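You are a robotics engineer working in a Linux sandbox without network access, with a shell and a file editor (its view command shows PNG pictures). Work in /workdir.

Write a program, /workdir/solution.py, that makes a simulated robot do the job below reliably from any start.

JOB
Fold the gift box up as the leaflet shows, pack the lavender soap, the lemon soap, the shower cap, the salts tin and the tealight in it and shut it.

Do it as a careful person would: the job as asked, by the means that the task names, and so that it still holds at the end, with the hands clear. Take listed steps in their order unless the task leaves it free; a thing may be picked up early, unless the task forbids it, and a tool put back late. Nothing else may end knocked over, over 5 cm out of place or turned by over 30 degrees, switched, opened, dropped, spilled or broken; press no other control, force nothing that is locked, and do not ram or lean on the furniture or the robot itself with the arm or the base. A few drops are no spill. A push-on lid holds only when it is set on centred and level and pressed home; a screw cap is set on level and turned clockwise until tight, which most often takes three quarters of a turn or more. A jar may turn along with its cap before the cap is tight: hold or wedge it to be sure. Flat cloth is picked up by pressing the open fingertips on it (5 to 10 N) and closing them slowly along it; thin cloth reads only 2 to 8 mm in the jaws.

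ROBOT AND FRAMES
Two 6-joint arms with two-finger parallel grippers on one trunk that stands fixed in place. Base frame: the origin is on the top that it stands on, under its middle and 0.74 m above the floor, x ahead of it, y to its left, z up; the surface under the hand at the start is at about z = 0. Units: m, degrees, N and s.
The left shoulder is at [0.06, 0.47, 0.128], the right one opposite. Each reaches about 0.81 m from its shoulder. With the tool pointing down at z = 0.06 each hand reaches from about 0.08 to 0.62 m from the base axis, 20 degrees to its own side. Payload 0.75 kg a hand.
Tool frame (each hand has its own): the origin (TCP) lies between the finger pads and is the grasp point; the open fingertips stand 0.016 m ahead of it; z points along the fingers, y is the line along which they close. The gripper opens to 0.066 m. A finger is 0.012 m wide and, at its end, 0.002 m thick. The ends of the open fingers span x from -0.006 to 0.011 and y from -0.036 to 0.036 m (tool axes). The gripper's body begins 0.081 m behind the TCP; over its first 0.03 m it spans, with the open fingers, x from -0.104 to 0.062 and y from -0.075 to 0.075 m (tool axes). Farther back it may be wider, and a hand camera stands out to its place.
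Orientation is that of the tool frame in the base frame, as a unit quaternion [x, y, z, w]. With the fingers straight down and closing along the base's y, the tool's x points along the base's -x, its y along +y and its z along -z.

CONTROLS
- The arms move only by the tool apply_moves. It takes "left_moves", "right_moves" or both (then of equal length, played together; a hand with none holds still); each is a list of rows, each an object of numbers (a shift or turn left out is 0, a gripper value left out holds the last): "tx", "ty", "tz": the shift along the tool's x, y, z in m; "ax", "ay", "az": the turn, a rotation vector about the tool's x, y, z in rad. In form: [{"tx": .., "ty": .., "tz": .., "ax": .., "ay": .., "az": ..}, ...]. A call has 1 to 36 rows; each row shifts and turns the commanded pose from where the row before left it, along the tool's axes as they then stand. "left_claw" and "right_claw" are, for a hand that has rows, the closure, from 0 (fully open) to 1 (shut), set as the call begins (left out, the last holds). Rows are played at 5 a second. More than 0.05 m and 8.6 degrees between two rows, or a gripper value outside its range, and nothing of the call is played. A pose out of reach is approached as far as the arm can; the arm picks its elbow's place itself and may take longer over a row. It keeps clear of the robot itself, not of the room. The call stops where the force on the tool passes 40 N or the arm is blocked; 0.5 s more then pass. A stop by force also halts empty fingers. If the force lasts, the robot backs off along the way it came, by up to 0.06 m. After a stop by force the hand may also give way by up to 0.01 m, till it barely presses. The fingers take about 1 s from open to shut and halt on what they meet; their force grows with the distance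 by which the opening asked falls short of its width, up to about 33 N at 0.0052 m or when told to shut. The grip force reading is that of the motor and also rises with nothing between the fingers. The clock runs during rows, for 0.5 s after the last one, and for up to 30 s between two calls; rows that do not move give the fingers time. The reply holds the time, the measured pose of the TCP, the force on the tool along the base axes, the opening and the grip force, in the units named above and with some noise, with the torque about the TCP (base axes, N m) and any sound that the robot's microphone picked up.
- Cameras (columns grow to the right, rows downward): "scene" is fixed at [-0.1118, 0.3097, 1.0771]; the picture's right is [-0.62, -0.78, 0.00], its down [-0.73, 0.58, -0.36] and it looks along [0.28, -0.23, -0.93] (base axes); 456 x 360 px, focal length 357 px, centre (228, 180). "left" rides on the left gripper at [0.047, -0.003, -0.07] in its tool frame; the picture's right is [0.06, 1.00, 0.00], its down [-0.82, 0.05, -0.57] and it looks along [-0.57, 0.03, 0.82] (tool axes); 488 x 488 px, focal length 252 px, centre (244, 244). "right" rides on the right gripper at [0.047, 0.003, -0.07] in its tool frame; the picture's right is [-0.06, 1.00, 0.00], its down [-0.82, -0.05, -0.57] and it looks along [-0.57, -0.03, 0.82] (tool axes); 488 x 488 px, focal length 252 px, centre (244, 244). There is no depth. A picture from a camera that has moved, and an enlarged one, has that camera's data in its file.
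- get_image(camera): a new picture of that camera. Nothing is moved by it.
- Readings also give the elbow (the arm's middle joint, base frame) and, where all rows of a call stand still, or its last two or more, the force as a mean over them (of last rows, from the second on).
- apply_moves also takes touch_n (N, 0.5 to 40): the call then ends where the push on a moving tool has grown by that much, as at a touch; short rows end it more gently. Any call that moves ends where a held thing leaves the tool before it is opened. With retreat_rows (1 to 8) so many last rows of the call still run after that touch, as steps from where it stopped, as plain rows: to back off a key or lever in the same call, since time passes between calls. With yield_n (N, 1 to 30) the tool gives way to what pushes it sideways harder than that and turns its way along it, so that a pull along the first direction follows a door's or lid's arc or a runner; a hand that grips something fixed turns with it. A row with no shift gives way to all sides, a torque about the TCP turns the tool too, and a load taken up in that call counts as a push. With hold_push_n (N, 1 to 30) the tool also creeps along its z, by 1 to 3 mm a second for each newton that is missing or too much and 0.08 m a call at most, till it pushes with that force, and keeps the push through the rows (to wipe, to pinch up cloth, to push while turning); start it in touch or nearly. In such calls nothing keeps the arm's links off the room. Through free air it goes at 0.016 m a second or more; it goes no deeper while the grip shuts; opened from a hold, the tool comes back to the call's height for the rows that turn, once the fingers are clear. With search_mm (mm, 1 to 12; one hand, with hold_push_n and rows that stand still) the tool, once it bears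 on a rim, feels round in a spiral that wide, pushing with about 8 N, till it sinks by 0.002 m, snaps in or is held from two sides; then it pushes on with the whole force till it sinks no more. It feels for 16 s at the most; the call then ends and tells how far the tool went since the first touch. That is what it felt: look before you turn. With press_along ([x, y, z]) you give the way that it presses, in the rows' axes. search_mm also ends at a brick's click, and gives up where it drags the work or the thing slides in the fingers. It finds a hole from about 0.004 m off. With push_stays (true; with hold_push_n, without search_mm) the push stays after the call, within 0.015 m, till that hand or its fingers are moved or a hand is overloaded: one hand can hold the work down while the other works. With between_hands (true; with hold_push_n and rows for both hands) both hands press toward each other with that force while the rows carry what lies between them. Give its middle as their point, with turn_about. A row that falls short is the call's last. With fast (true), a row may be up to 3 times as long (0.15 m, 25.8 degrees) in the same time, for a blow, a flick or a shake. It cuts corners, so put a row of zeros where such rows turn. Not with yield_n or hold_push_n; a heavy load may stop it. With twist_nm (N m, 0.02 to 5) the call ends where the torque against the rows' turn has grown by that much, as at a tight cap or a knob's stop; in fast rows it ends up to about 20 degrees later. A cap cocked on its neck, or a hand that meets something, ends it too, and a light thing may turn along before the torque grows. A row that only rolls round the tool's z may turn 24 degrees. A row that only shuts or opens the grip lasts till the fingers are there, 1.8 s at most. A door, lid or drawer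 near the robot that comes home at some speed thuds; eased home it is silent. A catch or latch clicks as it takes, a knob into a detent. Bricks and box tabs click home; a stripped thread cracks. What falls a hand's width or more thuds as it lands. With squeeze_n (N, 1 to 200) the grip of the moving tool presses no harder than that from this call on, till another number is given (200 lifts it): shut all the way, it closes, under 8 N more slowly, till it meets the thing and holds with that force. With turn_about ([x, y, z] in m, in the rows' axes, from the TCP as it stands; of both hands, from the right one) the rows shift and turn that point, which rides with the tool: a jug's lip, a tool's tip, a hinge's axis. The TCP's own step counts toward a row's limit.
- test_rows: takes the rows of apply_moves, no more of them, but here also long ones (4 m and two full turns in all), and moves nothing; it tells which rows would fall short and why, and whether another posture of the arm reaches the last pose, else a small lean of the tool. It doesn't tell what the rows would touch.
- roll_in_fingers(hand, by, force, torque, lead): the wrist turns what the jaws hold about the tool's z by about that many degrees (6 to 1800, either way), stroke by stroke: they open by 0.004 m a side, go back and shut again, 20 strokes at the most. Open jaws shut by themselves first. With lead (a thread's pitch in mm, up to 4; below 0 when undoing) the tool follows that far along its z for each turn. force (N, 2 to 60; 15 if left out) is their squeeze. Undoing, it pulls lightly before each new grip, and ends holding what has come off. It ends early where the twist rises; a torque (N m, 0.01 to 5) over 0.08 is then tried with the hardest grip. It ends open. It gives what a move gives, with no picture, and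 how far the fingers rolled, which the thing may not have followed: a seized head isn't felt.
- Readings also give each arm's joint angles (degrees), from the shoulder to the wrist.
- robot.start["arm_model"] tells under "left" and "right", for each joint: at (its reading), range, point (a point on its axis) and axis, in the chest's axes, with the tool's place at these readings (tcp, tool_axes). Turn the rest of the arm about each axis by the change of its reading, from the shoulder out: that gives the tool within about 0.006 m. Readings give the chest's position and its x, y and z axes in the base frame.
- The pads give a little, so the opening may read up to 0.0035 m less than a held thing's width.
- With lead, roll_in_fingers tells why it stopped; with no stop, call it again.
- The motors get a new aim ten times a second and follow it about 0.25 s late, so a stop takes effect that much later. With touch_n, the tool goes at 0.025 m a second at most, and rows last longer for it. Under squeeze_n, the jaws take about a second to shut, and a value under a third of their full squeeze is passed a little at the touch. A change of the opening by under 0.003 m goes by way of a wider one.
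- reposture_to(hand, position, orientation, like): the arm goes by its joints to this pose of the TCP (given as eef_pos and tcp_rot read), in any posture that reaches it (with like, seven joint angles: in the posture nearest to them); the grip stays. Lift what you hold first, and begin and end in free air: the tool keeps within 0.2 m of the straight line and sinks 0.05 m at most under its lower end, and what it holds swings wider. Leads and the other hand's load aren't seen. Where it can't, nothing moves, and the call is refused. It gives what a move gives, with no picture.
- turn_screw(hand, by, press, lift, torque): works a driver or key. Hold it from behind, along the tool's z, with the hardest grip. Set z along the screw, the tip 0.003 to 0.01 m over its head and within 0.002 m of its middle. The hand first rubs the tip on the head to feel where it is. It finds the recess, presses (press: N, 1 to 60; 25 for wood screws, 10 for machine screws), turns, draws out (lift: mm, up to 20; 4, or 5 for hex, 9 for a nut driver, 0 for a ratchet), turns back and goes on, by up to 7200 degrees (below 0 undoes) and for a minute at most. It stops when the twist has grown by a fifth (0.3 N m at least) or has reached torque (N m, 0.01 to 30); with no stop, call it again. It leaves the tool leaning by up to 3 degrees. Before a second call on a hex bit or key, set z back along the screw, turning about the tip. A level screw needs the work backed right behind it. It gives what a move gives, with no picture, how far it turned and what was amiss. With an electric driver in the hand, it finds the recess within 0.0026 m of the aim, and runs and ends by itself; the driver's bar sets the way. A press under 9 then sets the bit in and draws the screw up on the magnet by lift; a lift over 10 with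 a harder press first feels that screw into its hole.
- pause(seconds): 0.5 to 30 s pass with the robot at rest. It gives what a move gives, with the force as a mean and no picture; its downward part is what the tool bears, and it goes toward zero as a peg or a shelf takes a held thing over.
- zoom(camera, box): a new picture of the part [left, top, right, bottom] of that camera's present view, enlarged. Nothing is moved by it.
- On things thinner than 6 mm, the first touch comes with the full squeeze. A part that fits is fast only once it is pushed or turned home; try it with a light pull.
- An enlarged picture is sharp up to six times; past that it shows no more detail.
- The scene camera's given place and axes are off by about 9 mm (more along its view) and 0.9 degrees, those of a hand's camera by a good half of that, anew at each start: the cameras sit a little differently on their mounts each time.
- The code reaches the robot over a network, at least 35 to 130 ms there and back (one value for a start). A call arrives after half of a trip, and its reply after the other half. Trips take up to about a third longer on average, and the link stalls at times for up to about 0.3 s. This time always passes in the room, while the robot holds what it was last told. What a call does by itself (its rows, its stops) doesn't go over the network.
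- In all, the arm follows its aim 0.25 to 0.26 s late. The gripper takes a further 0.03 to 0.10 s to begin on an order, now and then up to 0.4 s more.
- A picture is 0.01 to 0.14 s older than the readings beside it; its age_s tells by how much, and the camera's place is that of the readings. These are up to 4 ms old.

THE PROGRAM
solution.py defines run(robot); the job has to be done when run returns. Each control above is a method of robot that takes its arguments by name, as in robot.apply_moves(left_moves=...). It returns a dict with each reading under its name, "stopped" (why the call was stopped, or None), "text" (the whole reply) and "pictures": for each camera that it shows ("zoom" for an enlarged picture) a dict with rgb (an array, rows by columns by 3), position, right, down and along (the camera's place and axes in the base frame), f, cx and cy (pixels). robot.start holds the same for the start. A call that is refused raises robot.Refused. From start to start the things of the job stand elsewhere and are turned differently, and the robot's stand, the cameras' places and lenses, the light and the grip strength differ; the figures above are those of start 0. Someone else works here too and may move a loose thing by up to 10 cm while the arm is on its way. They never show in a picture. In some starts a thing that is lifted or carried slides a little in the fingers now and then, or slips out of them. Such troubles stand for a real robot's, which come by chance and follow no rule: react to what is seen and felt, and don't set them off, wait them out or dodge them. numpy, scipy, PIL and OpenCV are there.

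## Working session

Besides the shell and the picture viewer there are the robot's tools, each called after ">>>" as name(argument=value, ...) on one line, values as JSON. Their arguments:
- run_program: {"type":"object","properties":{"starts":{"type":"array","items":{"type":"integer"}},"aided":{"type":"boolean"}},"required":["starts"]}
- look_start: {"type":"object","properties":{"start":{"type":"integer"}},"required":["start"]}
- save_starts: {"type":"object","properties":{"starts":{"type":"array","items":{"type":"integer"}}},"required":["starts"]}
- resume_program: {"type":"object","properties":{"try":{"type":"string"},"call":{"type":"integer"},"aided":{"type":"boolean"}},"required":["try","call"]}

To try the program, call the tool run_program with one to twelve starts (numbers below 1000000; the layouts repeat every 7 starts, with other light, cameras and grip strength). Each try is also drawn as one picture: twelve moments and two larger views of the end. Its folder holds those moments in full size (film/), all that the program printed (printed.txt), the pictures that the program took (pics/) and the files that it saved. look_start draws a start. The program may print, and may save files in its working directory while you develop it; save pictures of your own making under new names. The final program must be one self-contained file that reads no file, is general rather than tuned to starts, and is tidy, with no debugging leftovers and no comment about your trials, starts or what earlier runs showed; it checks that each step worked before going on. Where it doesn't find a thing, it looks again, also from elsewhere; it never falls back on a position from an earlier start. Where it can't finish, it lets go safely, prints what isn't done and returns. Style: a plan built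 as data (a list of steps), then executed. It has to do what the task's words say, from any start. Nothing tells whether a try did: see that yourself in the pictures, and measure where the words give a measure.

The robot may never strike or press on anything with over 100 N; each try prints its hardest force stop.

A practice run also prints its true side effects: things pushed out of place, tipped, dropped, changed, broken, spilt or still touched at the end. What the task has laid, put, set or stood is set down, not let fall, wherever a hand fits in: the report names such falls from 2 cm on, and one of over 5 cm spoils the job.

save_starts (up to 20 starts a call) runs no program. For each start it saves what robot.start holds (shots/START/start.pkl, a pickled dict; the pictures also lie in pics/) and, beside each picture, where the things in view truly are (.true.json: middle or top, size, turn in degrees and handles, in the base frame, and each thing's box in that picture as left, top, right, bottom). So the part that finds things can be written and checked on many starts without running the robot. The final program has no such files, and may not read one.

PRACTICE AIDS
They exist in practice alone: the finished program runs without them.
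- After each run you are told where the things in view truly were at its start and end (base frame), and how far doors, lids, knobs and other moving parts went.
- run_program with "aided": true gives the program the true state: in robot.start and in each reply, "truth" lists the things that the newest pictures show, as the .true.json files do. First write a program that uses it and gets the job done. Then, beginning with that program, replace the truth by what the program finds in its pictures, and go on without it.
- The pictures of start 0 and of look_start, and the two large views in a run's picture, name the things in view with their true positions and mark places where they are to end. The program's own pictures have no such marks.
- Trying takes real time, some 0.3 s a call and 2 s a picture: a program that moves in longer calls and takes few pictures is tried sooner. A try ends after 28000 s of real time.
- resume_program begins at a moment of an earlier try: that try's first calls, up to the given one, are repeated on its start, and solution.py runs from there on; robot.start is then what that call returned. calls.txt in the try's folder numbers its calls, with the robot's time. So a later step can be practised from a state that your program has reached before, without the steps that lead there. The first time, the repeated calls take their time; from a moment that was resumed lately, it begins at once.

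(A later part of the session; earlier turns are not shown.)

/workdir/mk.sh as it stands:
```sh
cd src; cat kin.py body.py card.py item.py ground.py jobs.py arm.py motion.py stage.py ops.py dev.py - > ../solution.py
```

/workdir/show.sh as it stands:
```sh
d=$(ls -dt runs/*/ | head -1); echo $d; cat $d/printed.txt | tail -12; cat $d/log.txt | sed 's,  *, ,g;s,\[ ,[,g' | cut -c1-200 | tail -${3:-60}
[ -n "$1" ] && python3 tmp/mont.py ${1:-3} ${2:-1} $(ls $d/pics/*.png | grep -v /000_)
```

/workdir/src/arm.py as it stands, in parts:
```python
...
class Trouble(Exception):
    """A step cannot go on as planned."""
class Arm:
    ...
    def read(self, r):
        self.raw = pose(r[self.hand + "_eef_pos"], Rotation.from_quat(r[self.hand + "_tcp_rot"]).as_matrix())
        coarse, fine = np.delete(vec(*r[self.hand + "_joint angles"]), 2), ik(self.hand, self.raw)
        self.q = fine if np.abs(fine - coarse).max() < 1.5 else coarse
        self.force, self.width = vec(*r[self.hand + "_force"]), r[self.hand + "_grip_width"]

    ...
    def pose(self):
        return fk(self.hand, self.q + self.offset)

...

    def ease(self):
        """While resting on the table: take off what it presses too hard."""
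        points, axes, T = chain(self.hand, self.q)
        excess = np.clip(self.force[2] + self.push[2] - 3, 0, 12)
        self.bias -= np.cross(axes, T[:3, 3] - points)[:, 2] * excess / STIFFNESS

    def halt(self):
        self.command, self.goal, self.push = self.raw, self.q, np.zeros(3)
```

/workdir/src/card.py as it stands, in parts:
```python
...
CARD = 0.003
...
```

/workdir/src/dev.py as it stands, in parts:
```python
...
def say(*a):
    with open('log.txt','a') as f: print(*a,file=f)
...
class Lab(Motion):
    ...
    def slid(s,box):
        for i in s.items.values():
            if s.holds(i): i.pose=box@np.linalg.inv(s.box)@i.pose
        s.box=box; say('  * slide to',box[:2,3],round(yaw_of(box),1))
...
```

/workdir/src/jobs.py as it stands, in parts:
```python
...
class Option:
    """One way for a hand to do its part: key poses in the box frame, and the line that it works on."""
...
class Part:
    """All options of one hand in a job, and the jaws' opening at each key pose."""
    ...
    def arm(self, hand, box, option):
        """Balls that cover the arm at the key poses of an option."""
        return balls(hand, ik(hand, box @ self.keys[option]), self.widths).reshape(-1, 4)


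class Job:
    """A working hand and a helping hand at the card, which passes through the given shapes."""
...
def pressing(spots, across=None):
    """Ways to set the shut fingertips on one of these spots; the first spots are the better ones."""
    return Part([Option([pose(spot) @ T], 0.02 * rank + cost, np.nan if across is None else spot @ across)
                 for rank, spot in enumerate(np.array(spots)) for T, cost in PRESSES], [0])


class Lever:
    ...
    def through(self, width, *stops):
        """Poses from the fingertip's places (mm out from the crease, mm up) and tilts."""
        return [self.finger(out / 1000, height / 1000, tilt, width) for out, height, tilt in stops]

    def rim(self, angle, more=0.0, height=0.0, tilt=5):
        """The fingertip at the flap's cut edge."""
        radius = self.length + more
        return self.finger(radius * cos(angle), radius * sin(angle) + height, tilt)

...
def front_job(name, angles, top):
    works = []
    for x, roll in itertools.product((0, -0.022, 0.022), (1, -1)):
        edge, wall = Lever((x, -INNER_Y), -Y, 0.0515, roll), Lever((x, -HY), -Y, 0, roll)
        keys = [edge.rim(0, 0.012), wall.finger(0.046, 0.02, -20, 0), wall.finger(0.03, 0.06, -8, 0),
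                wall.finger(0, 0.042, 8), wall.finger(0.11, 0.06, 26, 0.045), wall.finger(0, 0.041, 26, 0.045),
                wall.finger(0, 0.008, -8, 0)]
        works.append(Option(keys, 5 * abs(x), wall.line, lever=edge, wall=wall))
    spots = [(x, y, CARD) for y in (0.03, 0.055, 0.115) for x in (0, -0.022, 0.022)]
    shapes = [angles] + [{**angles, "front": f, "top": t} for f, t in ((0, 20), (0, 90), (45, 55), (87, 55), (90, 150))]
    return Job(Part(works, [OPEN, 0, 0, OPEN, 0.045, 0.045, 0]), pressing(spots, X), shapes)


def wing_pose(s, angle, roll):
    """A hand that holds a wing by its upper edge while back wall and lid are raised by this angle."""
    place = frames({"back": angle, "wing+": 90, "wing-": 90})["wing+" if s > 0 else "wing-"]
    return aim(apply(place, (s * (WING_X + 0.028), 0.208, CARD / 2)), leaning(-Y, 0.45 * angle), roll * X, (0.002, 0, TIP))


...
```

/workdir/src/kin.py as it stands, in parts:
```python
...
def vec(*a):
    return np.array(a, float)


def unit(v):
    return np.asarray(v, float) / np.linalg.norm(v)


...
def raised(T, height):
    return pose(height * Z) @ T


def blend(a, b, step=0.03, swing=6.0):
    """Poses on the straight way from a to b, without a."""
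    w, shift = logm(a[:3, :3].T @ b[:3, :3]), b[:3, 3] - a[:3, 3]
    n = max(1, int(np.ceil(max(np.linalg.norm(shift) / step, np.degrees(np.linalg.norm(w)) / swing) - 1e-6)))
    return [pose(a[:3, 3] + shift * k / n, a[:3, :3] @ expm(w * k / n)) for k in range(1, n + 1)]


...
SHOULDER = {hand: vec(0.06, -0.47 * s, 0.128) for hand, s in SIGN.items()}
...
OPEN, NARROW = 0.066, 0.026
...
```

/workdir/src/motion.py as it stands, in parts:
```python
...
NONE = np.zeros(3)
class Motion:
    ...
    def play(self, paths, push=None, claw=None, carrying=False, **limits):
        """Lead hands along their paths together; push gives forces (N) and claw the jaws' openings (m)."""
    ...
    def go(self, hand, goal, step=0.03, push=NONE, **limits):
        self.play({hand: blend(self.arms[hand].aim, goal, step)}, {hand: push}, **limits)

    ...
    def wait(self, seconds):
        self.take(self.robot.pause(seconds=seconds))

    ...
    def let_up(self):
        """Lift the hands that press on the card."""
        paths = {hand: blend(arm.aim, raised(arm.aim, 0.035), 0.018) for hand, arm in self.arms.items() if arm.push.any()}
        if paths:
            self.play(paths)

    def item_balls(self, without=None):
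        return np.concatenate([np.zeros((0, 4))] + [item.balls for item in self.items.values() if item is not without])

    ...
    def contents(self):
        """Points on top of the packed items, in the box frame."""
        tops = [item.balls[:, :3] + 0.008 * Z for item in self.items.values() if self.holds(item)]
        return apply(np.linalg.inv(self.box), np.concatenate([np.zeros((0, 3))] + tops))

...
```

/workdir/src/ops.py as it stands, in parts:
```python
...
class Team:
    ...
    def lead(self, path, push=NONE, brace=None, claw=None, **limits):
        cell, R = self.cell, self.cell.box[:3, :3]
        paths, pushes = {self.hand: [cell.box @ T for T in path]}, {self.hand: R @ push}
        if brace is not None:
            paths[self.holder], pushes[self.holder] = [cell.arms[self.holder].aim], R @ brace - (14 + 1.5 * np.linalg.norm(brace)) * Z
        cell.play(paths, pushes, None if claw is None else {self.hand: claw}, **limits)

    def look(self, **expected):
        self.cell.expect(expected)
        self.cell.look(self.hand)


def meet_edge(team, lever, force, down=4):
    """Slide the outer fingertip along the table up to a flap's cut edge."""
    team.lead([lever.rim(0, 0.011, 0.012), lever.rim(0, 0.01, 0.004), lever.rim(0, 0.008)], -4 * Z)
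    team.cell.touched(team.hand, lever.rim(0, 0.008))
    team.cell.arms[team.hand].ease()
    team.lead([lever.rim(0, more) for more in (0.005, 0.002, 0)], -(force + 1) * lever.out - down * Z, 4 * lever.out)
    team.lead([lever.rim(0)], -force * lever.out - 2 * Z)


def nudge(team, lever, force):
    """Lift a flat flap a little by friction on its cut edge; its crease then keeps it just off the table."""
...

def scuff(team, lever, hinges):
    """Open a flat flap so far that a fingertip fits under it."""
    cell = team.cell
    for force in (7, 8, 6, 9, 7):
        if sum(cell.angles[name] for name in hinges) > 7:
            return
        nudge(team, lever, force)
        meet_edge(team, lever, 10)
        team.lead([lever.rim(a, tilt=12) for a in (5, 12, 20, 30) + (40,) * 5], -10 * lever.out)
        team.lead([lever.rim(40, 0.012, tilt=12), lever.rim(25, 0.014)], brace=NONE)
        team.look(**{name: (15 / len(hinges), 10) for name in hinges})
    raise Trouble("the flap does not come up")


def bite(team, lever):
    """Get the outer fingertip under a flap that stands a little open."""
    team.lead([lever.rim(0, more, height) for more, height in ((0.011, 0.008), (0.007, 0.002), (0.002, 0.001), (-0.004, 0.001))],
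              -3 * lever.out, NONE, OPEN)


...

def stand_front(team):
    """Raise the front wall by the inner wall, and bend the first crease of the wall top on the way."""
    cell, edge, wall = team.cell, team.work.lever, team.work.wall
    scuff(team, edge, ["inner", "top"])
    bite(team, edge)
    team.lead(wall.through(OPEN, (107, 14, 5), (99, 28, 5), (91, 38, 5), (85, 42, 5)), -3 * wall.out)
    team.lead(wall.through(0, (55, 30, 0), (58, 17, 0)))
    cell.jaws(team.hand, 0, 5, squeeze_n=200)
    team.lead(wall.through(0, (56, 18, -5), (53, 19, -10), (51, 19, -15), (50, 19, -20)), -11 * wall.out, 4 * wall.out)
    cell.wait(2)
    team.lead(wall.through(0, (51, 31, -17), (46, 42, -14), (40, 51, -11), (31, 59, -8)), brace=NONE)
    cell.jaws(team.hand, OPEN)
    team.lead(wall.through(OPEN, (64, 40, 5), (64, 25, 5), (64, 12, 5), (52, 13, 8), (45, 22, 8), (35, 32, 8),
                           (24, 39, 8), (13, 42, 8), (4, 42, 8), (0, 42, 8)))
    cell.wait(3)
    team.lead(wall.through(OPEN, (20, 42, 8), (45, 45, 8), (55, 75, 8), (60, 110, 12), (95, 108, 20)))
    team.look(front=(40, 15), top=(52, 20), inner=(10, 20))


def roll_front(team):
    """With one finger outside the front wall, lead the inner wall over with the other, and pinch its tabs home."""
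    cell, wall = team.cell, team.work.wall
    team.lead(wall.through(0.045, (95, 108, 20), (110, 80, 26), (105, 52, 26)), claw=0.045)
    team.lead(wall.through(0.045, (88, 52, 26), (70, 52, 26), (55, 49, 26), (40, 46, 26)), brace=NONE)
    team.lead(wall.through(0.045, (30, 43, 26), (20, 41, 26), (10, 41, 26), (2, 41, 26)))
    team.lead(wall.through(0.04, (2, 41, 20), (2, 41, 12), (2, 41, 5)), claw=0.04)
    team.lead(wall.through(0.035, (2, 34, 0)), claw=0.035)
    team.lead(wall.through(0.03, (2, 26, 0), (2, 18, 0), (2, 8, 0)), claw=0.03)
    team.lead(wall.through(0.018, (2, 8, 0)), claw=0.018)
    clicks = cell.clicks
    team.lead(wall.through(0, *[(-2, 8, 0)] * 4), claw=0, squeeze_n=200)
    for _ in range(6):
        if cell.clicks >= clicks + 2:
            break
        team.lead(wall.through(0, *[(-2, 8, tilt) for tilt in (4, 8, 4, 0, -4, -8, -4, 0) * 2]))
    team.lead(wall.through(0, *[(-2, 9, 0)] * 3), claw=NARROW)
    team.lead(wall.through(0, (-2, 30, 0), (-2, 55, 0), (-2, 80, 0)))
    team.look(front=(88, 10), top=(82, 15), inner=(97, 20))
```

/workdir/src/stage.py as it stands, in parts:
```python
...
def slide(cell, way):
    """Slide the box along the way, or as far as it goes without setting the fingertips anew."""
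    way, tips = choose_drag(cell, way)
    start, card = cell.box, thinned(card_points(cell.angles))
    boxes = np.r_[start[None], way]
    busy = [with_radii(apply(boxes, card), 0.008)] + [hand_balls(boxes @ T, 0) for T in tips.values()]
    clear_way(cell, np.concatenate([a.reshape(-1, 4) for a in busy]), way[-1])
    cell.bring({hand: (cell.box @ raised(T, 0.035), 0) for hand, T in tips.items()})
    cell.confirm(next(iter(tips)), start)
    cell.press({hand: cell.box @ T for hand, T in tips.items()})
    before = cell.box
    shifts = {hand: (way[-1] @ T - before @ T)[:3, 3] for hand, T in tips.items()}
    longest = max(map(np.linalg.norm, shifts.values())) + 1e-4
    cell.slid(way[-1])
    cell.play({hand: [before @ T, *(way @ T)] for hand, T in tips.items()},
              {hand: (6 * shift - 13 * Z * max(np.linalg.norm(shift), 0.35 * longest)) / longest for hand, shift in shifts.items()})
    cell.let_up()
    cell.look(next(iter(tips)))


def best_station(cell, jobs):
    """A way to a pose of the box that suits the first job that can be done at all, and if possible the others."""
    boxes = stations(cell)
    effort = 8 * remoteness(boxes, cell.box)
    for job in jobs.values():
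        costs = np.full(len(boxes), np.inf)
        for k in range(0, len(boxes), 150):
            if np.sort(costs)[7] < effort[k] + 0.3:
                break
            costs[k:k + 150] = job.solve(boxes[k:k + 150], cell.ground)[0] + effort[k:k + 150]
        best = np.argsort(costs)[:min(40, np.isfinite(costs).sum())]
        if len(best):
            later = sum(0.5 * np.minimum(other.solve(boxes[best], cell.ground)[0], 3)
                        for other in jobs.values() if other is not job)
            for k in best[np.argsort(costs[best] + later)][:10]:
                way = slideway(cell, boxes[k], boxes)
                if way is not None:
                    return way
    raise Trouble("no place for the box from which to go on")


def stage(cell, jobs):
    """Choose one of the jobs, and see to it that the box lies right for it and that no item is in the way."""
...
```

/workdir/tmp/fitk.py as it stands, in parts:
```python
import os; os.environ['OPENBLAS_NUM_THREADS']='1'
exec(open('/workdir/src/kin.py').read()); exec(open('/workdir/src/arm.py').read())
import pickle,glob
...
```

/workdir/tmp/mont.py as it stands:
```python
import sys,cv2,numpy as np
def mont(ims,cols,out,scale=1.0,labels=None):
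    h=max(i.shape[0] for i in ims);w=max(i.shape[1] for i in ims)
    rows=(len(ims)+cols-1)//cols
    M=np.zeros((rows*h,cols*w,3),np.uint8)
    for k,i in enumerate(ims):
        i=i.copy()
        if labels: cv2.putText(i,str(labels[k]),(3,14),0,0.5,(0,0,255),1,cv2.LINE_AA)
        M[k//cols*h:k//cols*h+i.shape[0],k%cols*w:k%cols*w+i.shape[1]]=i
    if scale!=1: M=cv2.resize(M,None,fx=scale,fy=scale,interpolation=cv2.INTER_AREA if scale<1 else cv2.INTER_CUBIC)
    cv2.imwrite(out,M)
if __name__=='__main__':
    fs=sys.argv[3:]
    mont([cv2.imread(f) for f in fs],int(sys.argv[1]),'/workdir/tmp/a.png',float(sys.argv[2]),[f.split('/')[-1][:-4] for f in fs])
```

```bash
cd /workdir; sh show.sh "" 1 100 | sed 's/stopped in.*/STOP/' | grep -v '{}$'
```

```text
runs/071_start4/
 * item salts tin [0.221 0.24 0. ] 62 in box [-0.1023 0.4001 0. ]
131 l t317 err [0. 1.3 -0.9] F [-1. 0. 1.] w 65.9 
132 l t320 err [0. 0.9 -0.5] F [1. -1. 1.] w 65.9 
133 l t322 err [2.1 -0.3 1. ] F [3. -0. 1.] w 48.8 
134 l t327 err [0.1 4.5 -4.3] F [0. -1. -1.] w 48.8 
 * held salts tin [-0.0032 0.0032 0.0197]
136 l t329 err [0.9 3.3 -3.2] F [-1. -1. -1.] w 48.8 
137 l t331 err [0.8 3.3 -0.9] F [-1. 3. 9.] w 48.8 
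138 l t332 err [0.9 -0.7 -0.8] F [0. 1. -1.] w 59.7 
139 l t334 err [0.2 1. -0.8] F [-1. -2. -1.] w 59.7 
 * item salts tin [-0.01 0.249 0. ] -59 in box [-0.3287 0.3533 0. ]
141 r t339 err [0.6 0.7 -0.2] F [-1. -1. -0.] w 0.0 
143 r t341 err [-0.1 -2.3 0.1] F [-2. -4. 7.] w 0.0 
144 r t342 err [0.1 -2.1 0.1] F [-1. -5. 18.] w 0.0 
 * slide to [0.26 -0.125] -15.0
145 r t345 err [1.7 0.9 -0.4] F [-2. -5. 7.] w 0.0 
146 r t346 err [1.1 0.6 2. ] F [0. 1. -1.] w 0.0 
148 r t349 err [0.8 -0.6 0.5] F [1. 0. -1.] w 66.0 
150 l t358 err [-0.7 -0.9 3.1] F [-3. 4. -0.] w 0.1 
152 l t360 err [-1.4 1.5 2.2] F [-1. 0. 7.] w 0.1 
153 l t361 err [-1.2 1.3 2.2] F [-4. 7. 16.] w 0.1 
===== front
154 r t363 err [-1. -3.9 0.3] F [-2. -8. 16.] w 66.0 
155 r t364 err [1.9 0.2 2.2] F [-1. -17. -1.] w 66.1 
155 l t364 err [-0.9 1.2 2.1] F [-2. 8. 29.] w 0.1 
156 r t366 err [1.8 0.3 2.2] F [-1. -16. -1.] w 66.1 
157 r t367 err [2.1 0.5 1.4] F [1. -15. -2.] w 66.1 
158 r t368 err [1.8 0.3 1. ] F [1. -6. -2.] w 66.0 
159 r t370 err [3. 4. 5.3] F [1. 2. -0.] w 66.0 
160 r t371 err [2.7 2.3 3.3] F [-1. -1. -1.] w 66.0 
161 r t373 err [3.2 0.3 2.4] F [-1. -21. -0.] w 66.1 
161 l t373 err [-0.7 0.9 1.7] F [-7. 11. 25.] w 0.1 
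162 r t374 err [2. 0.4 2.7] F [-1. -15. -3.] w 66.0 
163 r t377 err [4.5 10.5 13.7] F [-1. -10. 10.] w 66.0 
164 r t379 err [1.5 4.2 4.8] F [-2. -2. -1.] w 66.0 
164 l t379 err [0.4 0.9 2.1] F [-2. 2. 22.] w 0.1 
 * 165 right [0.264 -0.125] -13.9 0 {'inner': 16.5, 'top': -0.3}
166 r t381 err [3.5 -0.3 4.1] F [-1. -12. -0.] w 66.0 
166 l t381 err [0.4 1.7 1.9] F [-3. 4. 15.] w 0.1 
 * 167 right [0.264 -0.124] -13.9 0 {'inner': 12.7, 'top': -1.3}
168 r t383 err [3. 4.4 8.6] F [-0. -6. 1.] w 66.0 
 * 169 right [0.264 -0.124] -13.9 0 {'inner': 46.0, 'top': 13.2, 'front': 6.2}
170 r t385 err [2.3 -0.4 5. ] F [-1. -8. 3.] w 66.0 
 * 171 right [0.264 -0.124] -13.9 0 {'inner': 41.0, 'top': 7.6, 'front': -0.0}
172 r t387 err [1.9 1.7 3.6] F [-1. -3. 0.] w 2.4 
 * 173 right [0.265 -0.121] -13.9 0 {'inner': 69.6, 'top': 12.2, 'front': 5.0}
174 r t390 err [2.1 -1.1 4.3] F [-1. -26. 4.] w 3.3 
174 l t390 err [1.6 4. 2.1] F [-3. 10. 30.] w 0.1 
 * 175 right [0.266 -0.121] -13.4 0 {'inner': 93.2, 'front': 9.6}
177 r t395 err [0.7 2.2 5.6] F [-1. -3. 0.] w 2.0 
177 l t395 err [1.8 4.1 2.1] F [-6. 10. 16.] w 0.1 
 * 178 right [0.266 -0.121] -13.3 0 {'inner': 39.5, 'front': 57.9, 'front ear-': 86.5, 'side-': 87.9}
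179 r t396 err [0.7 3.9 4.1] F [0. -1. -0.] w 65.9 
 * 180 right [0.266 -0.121] -13.3 0 {'inner': 49.9, 'top': 1.5, 'front': 30.2}
181 r t400 err [2.7 0.3 6.4] F [-2. -10. 2.] w 65.9 
 * 182 right [0.266 -0.121] -13.3 0 {'inner': 51.1, 'top': 0.5, 'front': 90.5, 'front ear+': 90.2, 'front ear-': 90.2}
184 r t406 err [1.3 3.8 5.7] F [1. 2. 0.] w 65.9 
 * 185 right [0.266 -0.121] -13.3 0 {'front': 49.6, 'front ear+': 87.6, 'front ear-': 86.3, 'side-': 87.5}
187 r t408 err [2.6 4. 5.4] F [1. -0. 1.] w 45.1 
189 r t411 err [4.8 5.1 8.5] F [-1. -1. 1.] w 44.7 
189 l t411 err [2.2 3.5 2. ] F [-3. 5. 21.] w 0.1 
 * 190 right [0.266 -0.121] -13.3 0 {'top': 4.7, 'inner': 70.4, 'front': 73.3, 'front ear-': 87.8}
191 r t413 err [4.6 1.3 6.8] F [-2. -5. 1.] w 45.5 
 * 192 right [0.266 -0.121] -13.3 0 {'inner': 76.0, 'top': 6.3, 'front': 90.5, 'front ear+': 90.0, 'front ear-': 90.0}
193 r t415 err [4.4 1.7 6.3] F [1. -8. 2.] w 40.3 
 * 194 right [0.266 -0.121] -13.3 0 {'inner': 96.8, 'top': 9.8}
195 r t417 err [4.1 2.1 9.3] F [-0. -8. 5.] w 36.4 
 * 196 right [0.266 -0.121] -13.3 0 {'inner': 109.4, 'front ear+': 91.0, 'front ear-': 90.9}
197 r t419 err [3.9 2.5 10. ] F [-0. -7. 11.] w 31.7 
 * 198 right [0.267 -0.121] -13.3 0 {'inner': 132.2, 'top': 14.7, 'front ear+': 90.0, 'front ear-': 89.9}
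199 r t420 err [3. 4.5 6.5] F [0. -3. 1.] w 24.7 
 * 200 right [0.267 -0.121] -13.3 0 {'inner': 129.9, 'top': 27.9, 'side+': 87.9}
201 r t423 err [3. 3.2 6.2] F [-1. -4. 5.] w 12.0 
 * 202 right [0.267 -0.121] -13.3 0 {'inner': 123.6, 'top': 50.2, 'side+': 88.3}
203 r t428 err [3.1 1.4 5.7] F [1. -3. 4.] w 8.4 
 * 204 right [0.267 -0.121] -13.3 0 {'inner': 120.0, 'top': 59.5}
205 r t433 err [3.2 1.5 5.2] F [2. -2. 3.] w 8.4 
 * 206 right [0.267 -0.121] -13.3 0 {'inner': 119.6, 'top': 59.9}
207 r t437 err [3.2 1.8 5.1] F [1. -3. -1.] w 8.4 
209 r t442 err [3.3 1.8 5. ] F [2. -0. 1.] w 8.4 
211 r t447 err [4.1 2.1 4.9] F [2. -3. 3.] w 8.4 
213 r t452 err [4. 2.1 5. ] F [4. -1. -2.] w 8.4 
215 r t453 err [0.1 4.8 4. ] F [-0. 1. -2.] w 26.6 
 * 216 right [0.266 -0.121] -13.5 0 {'front': 89.3, 'inner': 113.8, 'top': 49.9, 'front ear+': 89.6, 'front ear-': 89.5}
217 r t456 err [0.1 6. 7.3] F [-1. -0. -2.] w 26.3 
 * 218 right [0.266 -0.122] -13.5 0 {'inner': 73.7, 'top': 33.9, 'front': 52.1, 'front ear+': 87.6, 'front ear-': 86.3}
 * 220 scene [0.266 -0.122] -13.5 0 {'side-': 88.3}
```

```bash
cd /workdir
python3 - <<'EOF'
s=open('src/arm.py').read()
a=s.index('    def ease(self)'); b=s.index('    def halt(self)')
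s=s[:a]+s[b:]
open('src/arm.py','w').write(s)
s=open('src/ops.py').read()
s=s.replace('''    team.cell.arms[team.hand].ease()
''','''    down = np.clip(7 - 0.4 * team.cell.arms[team.hand].force[2], 0, 4.5)
''').replace(", down=4)",")")
a=s.index('def stand_front'); b=s.index('def roll_front')
s=s[:a]+'''def stand_front(team):
    """Stand the front wall up, with the fingerpad for a ramp, and break the first crease of the wall top."""
    cell, edge, wall = team.cell, team.work.lever, team.work.wall
    for force in (7, 8, 6, 9, 7):
        nudge(team, edge, force)
        meet_edge(team, edge, 9)
        team.lead(wall.through(OPEN, (111, 4, 8), (110, 9, 12)), -9 * wall.out)
        team.lead(wall.through(OPEN, (107, 12, 18), (103, 15, 24), (98, 19, 28), (92, 26, 28), (85, 35, 28), (72, 48, 28)),
                  -2 * wall.out, NONE)
        team.look(front=(25, 20), top=(5, 10), inner=(5, 10))
        if sum(cell.angles[name] for name in ("front", "top", "inner")) > 20:
            break
        team.lead(wall.through(OPEN, (100, 40, 20), (120, 25, 12)))
    else:
        raise Trouble("the front wall does not come up")
    team.lead(wall.through(OPEN, (55, 58, 26), (38, 66, 22), (20, 73, 18), (8, 77, 15), (1, 78, 15)), -wall.out)
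    team.lead(wall.through(OPEN, (-7, 77, 15), (-14, 74, 15), (-20, 68, 15), (-23, 60, 15), (-24, 53, 15)), -3 * wall.out - 3 * Z, 3 * wall.out)
    cell.wait(4)
    team.lead(wall.through(OPEN, (-20, 68, 15), (0, 80, 15), (30, 85, 15), (60, 105, 15), (95, 108, 20)), brace=NONE)
    team.look(front=(40, 15), top=(52, 20), inner=(10, 20))


'''+s[b:]
open('src/ops.py','w').write(s)
s=open('src/jobs.py').read()
a=s.index('        keys = [edge.rim(0, 0.012)'); b=s.index('def wing_pose')
s=s[:a]+'''        keys = (wall.through(OPEN, (123, 0, 5), (98, 19, 28), (-24, 56, 15))
                + wall.through(0.045, (110, 60, 26), (0, 41, 26)) + wall.through(0, (0, 8, -8)))
        works.append(Option(keys, 5 * abs(x), wall.line, lever=edge, wall=wall))
    spots = [(x, y, CARD) for y in (0.03, 0.055, 0.115) for x in (0, -0.022, 0.022)]
    shapes = [angles] + [{**angles, "front": f, "top": t} for f, t in ((25, 0), (55, 0), (90, 0), (90, 50), (90, 150))]
    return Job(Part(works, [OPEN] * 3 + [0.045, 0.045, 0]), pressing(spots, X), shapes)


'''+s[b:]
open('src/jobs.py','w').write(s)
EOF
cat > tmp/e.py <<'EOF'
def run(robot):
    c=Lab(robot,('067_start4',125)); c.look('left'); c.look()
    for a in c.arms.values(): a.firmness=1.
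    name,team=stage(c,{'front':front_job('front',c.angles,90)}); say('===== front')
    c.verbose=team.hand
    stand_front(team); roll_front(team); c.look()
EOF
sh mk.sh < tmp/e.py; python3 tmp/fake.py
```

```text
ok sim 129 cpu 6.2
```

>>> resume_program(try="067_start4", call=125, aided=true)

```text
start 4: the program crashed; ended at 386 s after 49 calls; force stops 1, the hardest at 40 N; side effects: none; picture: runs/072_start4/film.png
truly, at the start (base frame, m): gift box middle [0.229, -0.203, 0.002], turned -8.0 degrees; lavender soap middle [0.191, 0.353, 0.01], turned 120.0 degrees; gift box inside top [0.229, -0.201, 0.003], turned -8.0 degrees; lemon soap middle [0.132, 0.243, 0.01], turned -162.0 degrees; shower cap middle [0.236, 0.468, 0.009], turned -178.0 degrees; salts tin middle [0.221, 0.24, 0.01], turned 62.0 degrees; tealight middle [0.394, 0.271, 0.009], turned 116.0 degrees; gift box right front ear middle [0.339, -0.337, 0.002], turned to -0.0 degrees (shut 90.0, open 0.0); gift box inner wall middle [0.204, -0.379, 0.002], turned to -0.0 degrees (shut 90.0, open 0.0); gift box wall top middle [0.208, -0.35, 0.002], turned to -0.0 degrees (shut 90.0, open 0.0); gift box front wall middle [0.212, -0.32, 0.002], turned to -0.0 degrees (shut 90.0, open 0.0); gift box right side middle [0.355, -0.221, 0.002], turned to 0.0 degrees (shut 90.0, open 0.0); gift box left front ear middle [0.085, -0.301, 0.002], turned to -0.0 degrees (shut 90.0, open 0.0); gift box right back ear middle [0.372, -0.105, 0.002], turned to 0.0 degrees (shut 90.0, open 0.0)
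truly, at the end (base frame, m): gift box middle [0.269, -0.117, 0.002], turned -15.0 degrees; lavender soap middle [0.191, 0.353, 0.01], turned 120.0 degrees; gift box inside top [0.269, -0.115, 0.003], turned -15.0 degrees; lemon soap middle [0.132, 0.243, 0.01], turned -162.0 degrees; shower cap middle [0.236, 0.468, 0.009], turned -178.0 degrees; salts tin middle [-0.012, 0.249, 0.01], turned 1.0 degrees; tealight middle [0.394, 0.271, 0.009], turned 116.0 degrees; gift box back wall middle [0.299, -0.003, 0.002], turned to 0.0 degrees (shut 90.0, open 0.0); gift box inner wall middle [0.224, -0.287, 0.01], turned to 15.9 degrees (shut 90.0, open 0.0); gift box wall top middle [0.231, -0.26, 0.003], turned to 0.6 degrees (shut 90.0, open 0.0); gift box front wall middle [0.239, -0.231, 0.002], turned to 1.0 degrees (shut 90.0, open 0.0); gift box right back ear middle [0.363, -0.05, 0.029], turned to 87.8 degrees (shut 90.0, open 0.0); gift box right front ear middle [0.317, -0.223, 0.029], turned to 87.0 degrees (shut 90.0, open 0.0); gift box left front ear middle [0.175, -0.186, 0.029], turned to 85.8 degrees (shut 90.0, open 0.0); gift box lid middle [0.329, 0.106, 0.002], turned to -0.0 degrees (shut 90.0, open 0.0); gift box left side middle [0.17, -0.091, 0.028], turned to 88.3 degrees (shut 90.0, open 0.0)
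truly, parts that move: gift box right front ear turns from 90 (shut) to 0 (open) degrees: -0 at the start, -0 to 87.2 on the way, 87 at the end; gift box inner wall turns from 90 (shut) to 0 (open) degrees: -0 at the start, -0 to 23.9 on the way, 15.9 at the end; gift box wall top turns from 90 (shut) to 0 (open) degrees: -0 at the start, -0 to 6.7 on the way, 0.6 at the end; gift box front wall turns from 90 (shut) to 0 (open) degrees: -0 at the start, -0 to 2.8 on the way, 1 at the end; gift box right side turns from 90 (shut) to 0 (open) degrees: 0 at the start, 0 to 87.8 on the way, 87.7 at the end; gift box left front ear turns from 90 (shut) to 0 (open) degrees: -0 at the start, -0 to 86.2 on the way, 85.8 at the end; gift box right back ear turns from 90 (shut) to 0 (open) degrees: 0 at the start, 0 to 87.8 on the way, 87.8 at the end; gift box left back ear turns from 90 (shut) to 0 (open) degrees: 87.5 at the start, 87.5 to 87.5 on the way, 87.5 at the end
Traceback (most recent call last):
  File "solution.py", line 1312, in run
    stand_front(team); roll_front(team); c.look()
    ~~~~~~~~~~~^^^^^^
  File "solution.py", line 1204, in stand_front
    team.lead(wall.through(OPEN, (107, 12, 18), (103, 15, 24), (98, 19, 28), (92, 26, 28), (85, 35, 28), (72, 48, 28)),
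    ~~~~~~~~~^^^^^^^^^^^^^^^^^^^^^^^^^^^^^^^^^^^^^^^^^^^^^^^^^^^^^^^^^^^^^^^^^^^^^^^^^^^^^^^^^^^^^^^^^^^^^^^^^^^^^^^^^^
  File "solution.py", line 1103, in lead
    cell.play(paths, pushes, None if claw is None else {self.hand: claw}, **limits)
    ~~~~~~~~~^^^^^^^^^^^^^^^^^^^^^^^^^^^^^^^^^^^^^^^^^^^^^^^^^^^^^^^^^^^^^^^^^^^^^^
  File "solution.py", line 1269, in play
    try: Motion.play(s,paths,*a,**k)
         ~~~~~~~~~~~^^^^^^^^^^^^^^^^
  File "solution.py", line 753, in play
    raise Trouble(self.reply["stopped"])
<run_path>.Trouble: stopped in row 8 (left hand): the force on the tool passed its limit at 40 N (the readings are from after the stop); the commanded pose is now the measured one
```

```bash
cd /workdir; sh show.sh "" 1 100 | sed 's/stopped in.*/STOP/' | grep -v '{}$' | sed -n '/=====/,$p'
```

```text
===== front
154 r t370 err [-0.8 -4.1 0.6] F [-5. -8. 15.] w 66.0 
156 r t371 err [1.5 1.3 1.3] F [-2. -13. 0.] w 66.0 
156 l t371 err [-1.1 -0.5 2. ] F [-3. 9. 27.] w 0.3 
158 r t373 err [1. 1.3 1.3] F [-1. -9. -0.] w 66.0 
160 r t374 err [1.2 1.5 1.1] F [1. -8. -1.] w 66.0 
 * 161 right [0.261 -0.126] -13.9 1 {'back': 0.6}
162 r t375 err [-0.2 1. 0. ] F [1. 1. -0.] w 66.0 
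164 r t377 err [0.7 -0.3 1.1] F [1. 2. -1.] w 66.0 
166 r t378 err [0.2 -2.9 0.6] F [-2. -5. 12.] w 66.0 
168 r t381 err [1.4 1.5 1.5] F [-3. -16. 2.] w 66.1 
168 l t381 err [-1.1 -0.6 2. ] F [-4. 7. 27.] w 0.3 
170 r t382 err [0.7 1.1 1.5] F [-1. -10. 0.] w 66.0 
172 r t384 err [0.9 0.3 0.3] F [-2. -11. -1.] w 66.0 
 * 173 right [0.262 -0.126] -13.9 1 {'back': 1.1, 'front': 1.2}
174 r t386 err [1.8 -18.6 -14.7] F [-0. -3. 0.] w 66.0 STOP
TEXT [] [35. -22. 151. 30. 34. 25.]
174 l t386 err [6.2 7.9 2.3] F [-2. 3. 2.] w 0.3 STOP
```

```bash
cd /workdir; python3 - <<'EOF'
s=open('src/ops.py').read()
a=s.index('    for force in (7, 8, 6, 9, 7):\n        nudge(team, edge'); b=s.index('    team.lead(wall.through(OPEN, (-7, 77')
s=s[:a]+'''    scuff(team, edge, ["inner", "top"], 32)
    team.lead(wall.through(OPEN, (124, 10, 15), (120, 3, 25), (113, 1.5, 25), (106, 1.5, 25)), -1.5 * wall.out)
    team.lead(wall.through(OPEN, (103, 15, 25), (97, 28, 25), (88, 42, 25), (74, 55, 25)), -2 * wall.out)
    team.lead(wall.through(OPEN, (55, 64, 24), (36, 72, 21), (18, 77, 18), (1, 78, 15)), -wall.out)
'''+s[b:]
s=s.replace("def scuff(team, lever, hinges):","def scuff(team, lever, hinges, top=40):")
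s=s.replace("for a in (5, 12, 20, 30) + (40,) * 5]","for a in top * vec(0.12, 0.3, 0.5, 0.75, 1, 1, 1, 1, 1)]").replace("lever.rim(40, 0.012, tilt=12), lever.rim(25, 0.014)","lever.rim(top, 0.012, tilt=12), lever.rim(25, 0.014)")
open('src/ops.py','w').write(s)
s=open('src/jobs.py').read()
s=s.replace("for y in (0.03, 0.055, 0.115) for x in (0, -0.022, 0.022)","for y in (0.03, 0.01, 0.055) for x in (0, -0.022, 0.022)").replace("(98, 19, 28)","(113, 2, 25)")
open('src/jobs.py','w').write(s)
EOF
sh mk.sh < tmp/e.py; python3 tmp/fake.py; grep -c . /tmp/fake/log.txt;  grep slide /tmp/fake/log.txt
```

```text
ok sim 126 cpu 6.5
112
  * slide to [ 0.26  -0.125] -15.0
```

>>> resume_program(try="067_start4", call=125, aided=true)

```text
start 4: the program crashed; ended at 346 s after 20 calls; force stops 1, the hardest at 40 N; side effects: welcome is still touched; picture: runs/073_start4/film.png
truly, at the start (base frame, m): gift box middle [0.229, -0.203, 0.002], turned -8.0 degrees; lavender soap middle [0.191, 0.353, 0.01], turned 120.0 degrees; gift box inside top [0.229, -0.201, 0.003], turned -8.0 degrees; lemon soap middle [0.132, 0.243, 0.01], turned -162.0 degrees; shower cap middle [0.236, 0.468, 0.009], turned -178.0 degrees; salts tin middle [0.221, 0.24, 0.01], turned 62.0 degrees; tealight middle [0.394, 0.271, 0.009], turned 116.0 degrees; gift box right front ear middle [0.339, -0.337, 0.002], turned to -0.0 degrees (shut 90.0, open 0.0); gift box inner wall middle [0.204, -0.379, 0.002], turned to -0.0 degrees (shut 90.0, open 0.0); gift box wall top middle [0.208, -0.35, 0.002], turned to -0.0 degrees (shut 90.0, open 0.0); gift box front wall middle [0.212, -0.32, 0.002], turned to -0.0 degrees (shut 90.0, open 0.0); gift box right side middle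 [0.355, -0.221, 0.002], turned to 0.0 degrees (shut 90.0, open 0.0); gift box left front ear middle [0.085, -0.301, 0.002], turned to -0.0 degrees (shut 90.0, open 0.0); gift box right back ear middle [0.372, -0.105, 0.002], turned to 0.0 degrees (shut 90.0, open 0.0)
truly, at the end (base frame, m): gift box middle [0.232, -0.162, 0.002], turned -14.0 degrees; lavender soap middle [0.191, 0.353, 0.01], turned 120.0 degrees; gift box inside top [0.233, -0.16, 0.003], turned -14.0 degrees; lemon soap middle [0.132, 0.243, 0.01], turned -162.0 degrees; shower cap middle [0.236, 0.468, 0.009], turned -178.0 degrees; salts tin middle [-0.011, 0.248, 0.01], turned 0.0 degrees; tealight middle [0.394, 0.271, 0.009], turned 116.0 degrees; gift box left side middle [0.133, -0.137, 0.028], turned to 88.5 degrees (shut 90.0, open 0.0); gift box right side middle [0.332, -0.187, 0.028], turned to 87.8 degrees (shut 90.0, open 0.0); gift box right front ear middle [0.281, -0.266, 0.029], turned to 87.1 degrees (shut 90.0, open 0.0); gift box front wall middle [0.203, -0.276, 0.002], turned to 0.0 degrees (shut 90.0, open 0.0); gift box left back ear middle [0.183, -0.057, 0.029], turned to 87.5 degrees (shut 90.0, open 0.0); gift box right back ear middle [0.325, -0.093, 0.029], turned to 87.8 degrees (shut 90.0, open 0.0); socket cup middle [0.03, 0.16, 0.018], turned 82.0 degrees; gift box back wall middle [0.261, -0.047, 0.002], turned to 0.0 degrees (shut 90.0, open 0.0); gift box wall top middle [0.196, -0.305, 0.002], turned to 0.3 degrees (shut 90.0, open 0.0)
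truly, parts that move: gift box right front ear turns from 90 (shut) to 0 (open) degrees: -0 at the start, -0 to 87.2 on the way, 87.1 at the end; gift box inner wall turns from 90 (shut) to 0 (open) degrees: -0 at the start, -0 to -0 on the way, -0 at the end; gift box wall top turns from 90 (shut) to 0 (open) degrees: -0 at the start, -0 to 0.3 on the way, 0.3 at the end; gift box front wall turns from 90 (shut) to 0 (open) degrees: -0 at the start, -0 to 0.1 on the way, 0 at the end; gift box right side turns from 90 (shut) to 0 (open) degrees: 0 at the start, 0 to 87.8 on the way, 87.8 at the end; gift box left front ear turns from 90 (shut) to 0 (open) degrees: -0 at the start, -0 to 86.2 on the way, 86 at the end; gift box right back ear turns from 90 (shut) to 0 (open) degrees: 0 at the start, 0 to 87.8 on the way, 87.8 at the end; gift box left back ear turns from 90 (shut) to 0 (open) degrees: 87.5 at the start, 87.5 to 87.5 on the way, 87.5 at the end
Traceback (most recent call last):
  File "solution.py", line 1301, in run
    name,team=stage(c,{'front':front_job('front',c.angles,90)}); say('===== front')
              ~~~~~^^^^^^^^^^^^^^^^^^^^^^^^^^^^^^^^^^^^^^^^^^^^
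  File "solution.py", line 1080, in stage
    slide(cell, best_station(cell, jobs))
    ~~~~~^^^^^^^^^^^^^^^^^^^^^^^^^^^^^^^^
  File "solution.py", line 1045, in slide
    cell.play({hand: [before @ T, *(way @ T)] for hand, T in tips.items()},
    ~~~~~~~~~^^^^^^^^^^^^^^^^^^^^^^^^^^^^^^^^^^^^^^^^^^^^^^^^^^^^^^^^^^^^^^
  File "solution.py", line 1260, in play
    try: Motion.play(s,paths,*a,**k)
         ~~~~~~~~~~~^^^^^^^^^^^^^^^^
  File "solution.py", line 753, in play
    raise Trouble(self.reply["stopped"])
<run_path>.Trouble: stopped in row 4 (right hand): the force on the tool passed its limit at 40 N (the readings are from after the stop); the commanded pose is now the measured one
```

```bash
cd /workdir; sh show.sh "" 1 100 | sed 's/stopped in.*/STOP/' | grep -v '{}$' | sed -n '/=====/,$p'
```

```text
(no output)
```

```bash
cd /workdir; python3 - <<'EOF'
s=open('src/stage.py').read()
a=s.index('    shifts = {hand'); b=s.index('def best_station')
s=s[:a]+'''    shifts = {hand: (way[-1] @ T - before @ T)[:3, 3] for hand, T in tips.items()}
    longest = max(map(np.linalg.norm, shifts.values())) + 1e-4
    pushes = {}
    for hand, shift in shifts.items():
        outward = unit(cell.arms[hand].pose[:3, 3] - SHOULDER[hand]) @ shift
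        down = max(np.linalg.norm(shift) - 0.25 * outward, 0.4 * longest)
        pushes[hand] = (12 if len(cell.contents()) else 9) * (0.6 * shift - down * Z) / longest
    steps = [T for a, b in zip([before, *way], way) for T in blend(a, b, 0.007, 1.3)]
    cell.slid(way[-1])
    try:
        cell.play({hand: [box @ T for box in [before, before] + steps] for hand, T in tips.items()}, pushes)
        cell.let_up()
    except Trouble:
        cell.back_off()
    cell.look(next(iter(tips)))


'''+s[b:]
open('src/stage.py','w').write(s)
s=open('src/motion.py').read()
s=s.replace('''    def item_balls(''','''    def back_off(self):
        """After a stop: lift the hands that are down among the things."""
        for hand, arm in self.arms.items():
            if arm.pose[2, 3] < 0.13:
                self.go(hand, raised(arm.aim, 0.07), 0.015)

    def item_balls(''')
open('src/motion.py','w').write(s)
EOF
sh mk.sh < tmp/e.py; python3 tmp/fake.py
```

```text
ok sim 127 cpu 6.7
```

>>> resume_program(try="067_start4", call=125, aided=true)

```text
start 4: the program crashed; ended at 453 s after 142 calls; force stops 0; side effects: welcome is still touched; picture: runs/074_start4/film.png
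truly, at the start (base frame, m): gift box middle [0.229, -0.203, 0.002], turned -8.0 degrees; lavender soap middle [0.191, 0.353, 0.01], turned 120.0 degrees; gift box inside top [0.229, -0.201, 0.003], turned -8.0 degrees; lemon soap middle [0.132, 0.243, 0.01], turned -162.0 degrees; shower cap middle [0.236, 0.468, 0.009], turned -178.0 degrees; salts tin middle [0.221, 0.24, 0.01], turned 62.0 degrees; tealight middle [0.394, 0.271, 0.009], turned 116.0 degrees; gift box right front ear middle [0.339, -0.337, 0.002], turned to -0.0 degrees (shut 90.0, open 0.0); gift box inner wall middle [0.204, -0.379, 0.002], turned to -0.0 degrees (shut 90.0, open 0.0); gift box wall top middle [0.208, -0.35, 0.002], turned to -0.0 degrees (shut 90.0, open 0.0); gift box front wall middle [0.212, -0.32, 0.002], turned to -0.0 degrees (shut 90.0, open 0.0); gift box right side middle [0.355, -0.221, 0.002], turned to 0.0 degrees (shut 90.0, open 0.0); gift box left front ear middle [0.085, -0.301, 0.002], turned to -0.0 degrees (shut 90.0, open 0.0); gift box right back ear middle [0.372, -0.105, 0.002], turned to 0.0 degrees (shut 90.0, open 0.0)
truly, at the end (base frame, m): gift box middle [0.254, -0.136, 0.002], turned -14.0 degrees; lavender soap middle [0.191, 0.353, 0.01], turned 120.0 degrees; gift box inside top [0.254, -0.135, 0.003], turned -14.0 degrees; lemon soap middle [0.132, 0.243, 0.01], turned -162.0 degrees; shower cap middle [0.236, 0.468, 0.009], turned -178.0 degrees; salts tin middle [-0.011, 0.248, 0.01], turned -59.0 degrees; tealight middle [0.394, 0.271, 0.009], turned 116.0 degrees; gift box inner wall middle [0.212, -0.309, 0.005], turned to 3.5 degrees (shut 90.0, open 0.0); gift box right back ear middle [0.346, -0.067, 0.029], turned to 88.1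 degrees (shut 90.0, open 0.0); gift box wall top middle [0.219, -0.28, 0.002], turned to 3.5 degrees (shut 90.0, open 0.0); gift box back wall middle [0.282, -0.021, 0.002], turned to 0.2 degrees (shut 90.0, open 0.0); gift box front wall middle [0.226, -0.251, 0.002], turned to 0.0 degrees (shut 90.0, open 0.0); gift box left back ear middle [0.204, -0.032, 0.029], turned to 87.5 degrees (shut 90.0, open 0.0); gift box right side middle [0.353, -0.16, 0.028], turned to 87.9 degrees (shut 90.0, open 0.0); gift box right front ear middle [0.304, -0.241, 0.029], turned to 86.9 degrees (shut 90.0, open 0.0); gift box left front ear middle [0.162, -0.207, 0.029], turned to 85.7 degrees (shut 90.0, open 0.0)
truly, parts that move: gift box right front ear turns from 90 (shut) to 0 (open) degrees: -0 at the start, -0 to 87.2 on the way, 86.9 at the end; gift box inner wall turns from 90 (shut) to 0 (open) degrees: -0 at the start, -0 to 16.1 on the way, 3.5 at the end; gift box wall top turns from 90 (shut) to 0 (open) degrees: -0 at the start, -0 to 15.8 on the way, 3.5 at the end; gift box front wall turns from 90 (shut) to 0 (open) degrees: -0 at the start, -0.1 to 4.4 on the way, 0 at the end; gift box right side turns from 90 (shut) to 0 (open) degrees: 0 at the start, 0 to 88.1 on the way, 87.9 at the end; gift box left front ear turns from 90 (shut) to 0 (open) degrees: -0 at the start, -0 to 86.2 on the way, 85.7 at the end; gift box right back ear turns from 90 (shut) to 0 (open) degrees: 0 at the start, 0 to 88.1 on the way, 88.1 at the end; gift box left back ear turns from 90 (shut) to 0 (open) degrees: 87.5 at the start, 87.5 to 87.5 on the way, 87.5 at the end
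Traceback (most recent call last):
  File "solution.py", line 1317, in run
    stand_front(team); roll_front(team); c.look()
    ~~~~~~~~~~~^^^^^^
  File "solution.py", line 1214, in stand_front
    scuff(team, edge, ["inner", "top"], 32)
    ~~~~~^^^^^^^^^^^^^^^^^^^^^^^^^^^^^^^^^^
  File "solution.py", line 1157, in scuff
    raise Trouble("the flap does not come up")
<run_path>.Trouble: the flap does not come up
```

```bash
cd /workdir; sh show.sh "" 1 130 | sed 's/stopped in.*/STOP/' | grep -v '{}$' | sed -n '/slide to/,$p'
```

```text
(no output)
```

```bash
cd /workdir; python3 - <<'EOF'
s=open('src/ops.py').read()
a=s.index('def scuff('); b=s.index('def bite(')
s=s[:a]+'''def scuff(team, lever, hinges, top=40):
    """Open a flat flap so far that it stays open by enough for a fingertip to fit under it."""
    cell = team.cell
    for force in (7, 8, 6, 9, 7):
        nudge(team, lever, force)
        meet_edge(team, lever, 10)
        team.lead([lever.rim(a, tilt=12) for a in top * vec(0.12, 0.3, 0.5, 0.75, 1, 1, 1, 1, 1)], -9 * lever.out)
        team.look(**{name: (top / len(hinges), 20) for name in hinges})
        lifted = sum(cell.angles[name] for name in hinges) > 22
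        team.lead([lever.rim(top, 0.012, tilt=12), lever.rim(25, 0.014)], brace=NONE)
        if lifted:
            return
    raise Trouble("the flap does not come up")


'''+s[b:]
s=s.replace('["inner", "top"], 32)','["inner", "top"], 36)')
open('src/ops.py','w').write(s)
EOF
sh mk.sh < tmp/e.py; python3 tmp/fake.py
```

```text
ok sim 127 cpu 6.7
```

>>> resume_program(try="067_start4", call=125, aided=true)

```text
start 4: the program crashed; ended at 361 s after 30 calls; force stops 1, the hardest at 42 N; side effects: none; picture: runs/075_start4/film.png
truly, at the start (base frame, m): gift box middle [0.229, -0.203, 0.002], turned -8.0 degrees; lavender soap middle [0.191, 0.353, 0.01], turned 120.0 degrees; gift box inside top [0.229, -0.201, 0.003], turned -8.0 degrees; lemon soap middle [0.132, 0.243, 0.01], turned -162.0 degrees; shower cap middle [0.236, 0.468, 0.009], turned -178.0 degrees; salts tin middle [0.221, 0.24, 0.01], turned 62.0 degrees; tealight middle [0.394, 0.271, 0.009], turned 116.0 degrees; gift box right front ear middle [0.339, -0.337, 0.002], turned to -0.0 degrees (shut 90.0, open 0.0); gift box inner wall middle [0.204, -0.379, 0.002], turned to -0.0 degrees (shut 90.0, open 0.0); gift box wall top middle [0.208, -0.35, 0.002], turned to -0.0 degrees (shut 90.0, open 0.0); gift box front wall middle [0.212, -0.32, 0.002], turned to -0.0 degrees (shut 90.0, open 0.0); gift box right side middle [0.355, -0.221, 0.002], turned to 0.0 degrees (shut 90.0, open 0.0); gift box left front ear middle [0.085, -0.301, 0.002], turned to -0.0 degrees (shut 90.0, open 0.0); gift box right back ear middle [0.372, -0.105, 0.002], turned to 0.0 degrees (shut 90.0, open 0.0)
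truly, at the end (base frame, m): gift box middle [0.252, -0.138, 0.002], turned -14.0 degrees; lavender soap middle [0.191, 0.353, 0.01], turned 120.0 degrees; gift box inside top [0.252, -0.136, 0.003], turned -14.0 degrees; lemon soap middle [0.132, 0.243, 0.01], turned -162.0 degrees; shower cap middle [0.236, 0.468, 0.009], turned -178.0 degrees; salts tin middle [-0.01, 0.249, 0.01], turned -59.0 degrees; tealight middle [0.394, 0.271, 0.009], turned 116.0 degrees; gift box inner wall middle [0.21, -0.311, 0.002], turned to -0.0 degrees (shut 90.0, open 0.0); gift box wall top middle [0.217, -0.282, 0.002], turned to 0.3 degrees (shut 90.0, open 0.0); gift box right back ear middle [0.344, -0.069, 0.029], turned to 87.8 degrees (shut 90.0, open 0.0); gift box back wall middle [0.28, -0.023, 0.002], turned to 0.1 degrees (shut 90.0, open 0.0); gift box front wall middle [0.224, -0.253, 0.002], turned to 0.0 degrees (shut 90.0, open 0.0); gift box left back ear middle [0.202, -0.034, 0.029], turned to 87.5 degrees (shut 90.0, open 0.0); gift box right front ear middle [0.302, -0.243, 0.029], turned to 87.0 degrees (shut 90.0, open 0.0); gift box right side middle [0.351, -0.162, 0.028], turned to 87.8 degrees (shut 90.0, open 0.0); gift box left front ear middle [0.159, -0.209, 0.029], turned to 85.8 degrees (shut 90.0, open 0.0)
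truly, parts that move: gift box right front ear turns from 90 (shut) to 0 (open) degrees: -0 at the start, -0 to 87.2 on the way, 87 at the end; gift box inner wall turns from 90 (shut) to 0 (open) degrees: -0 at the start, -0 to -0 on the way, -0 at the end; gift box wall top turns from 90 (shut) to 0 (open) degrees: -0 at the start, -0 to 0.3 on the way, 0.3 at the end; gift box front wall turns from 90 (shut) to 0 (open) degrees: -0 at the start, -0 to 0.1 on the way, 0 at the end; gift box right side turns from 90 (shut) to 0 (open) degrees: 0 at the start, 0 to 87.8 on the way, 87.8 at the end; gift box left front ear turns from 90 (shut) to 0 (open) degrees: -0 at the start, -0 to 86.2 on the way, 85.8 at the end; gift box right back ear turns from 90 (shut) to 0 (open) degrees: 0 at the start, 0 to 87.8 on the way, 87.8 at the end; gift box left back ear turns from 90 (shut) to 0 (open) degrees: 87.5 at the start, 87.5 to 87.5 on the way, 87.5 at the end
Traceback (most recent call last):
  File "solution.py", line 1318, in run
    stand_front(team); roll_front(team); c.look()
    ~~~~~~~~~~~^^^^^^
  File "solution.py", line 1215, in stand_front
    scuff(team, edge, ["inner", "top"], 36)
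    ~~~~~^^^^^^^^^^^^^^^^^^^^^^^^^^^^^^^^^^
  File "solution.py", line 1150, in scuff
    nudge(team, lever, force)
    ~~~~~^^^^^^^^^^^^^^^^^^^^
  File "solution.py", line 1136, in nudge
    meet_edge(team, lever, force)
    ~~~~~~~~~^^^^^^^^^^^^^^^^^^^^
  File "solution.py", line 1129, in meet_edge
    team.lead([lever.rim(0, more) for more in (0.005, 0.002, 0)], -(force + 1) * lever.out - down * Z, 4 * lever.out)
    ~~~~~~~~~^^^^^^^^^^^^^^^^^^^^^^^^^^^^^^^^^^^^^^^^^^^^^^^^^^^^^^^^^^^^^^^^^^^^^^^^^^^^^^^^^^^^^^^^^^^^^^^^^^^^^^^^
  File "solution.py", line 1117, in lead
    cell.play(paths, pushes, None if claw is None else {self.hand: claw}, **limits)
    ~~~~~~~~~^^^^^^^^^^^^^^^^^^^^^^^^^^^^^^^^^^^^^^^^^^^^^^^^^^^^^^^^^^^^^^^^^^^^^^
  File "solution.py", line 1275, in play
    try: Motion.play(s,paths,*a,**k)
         ~~~~~~~~~~~^^^^^^^^^^^^^^^^
  File "solution.py", line 753, in play
    raise Trouble(self.reply["stopped"])
<run_path>.Trouble: stopped in row 3 (right hand): the force on the tool passed its limit at 42 N (the readings are from after the stop); the commanded pose is now the measured one
```

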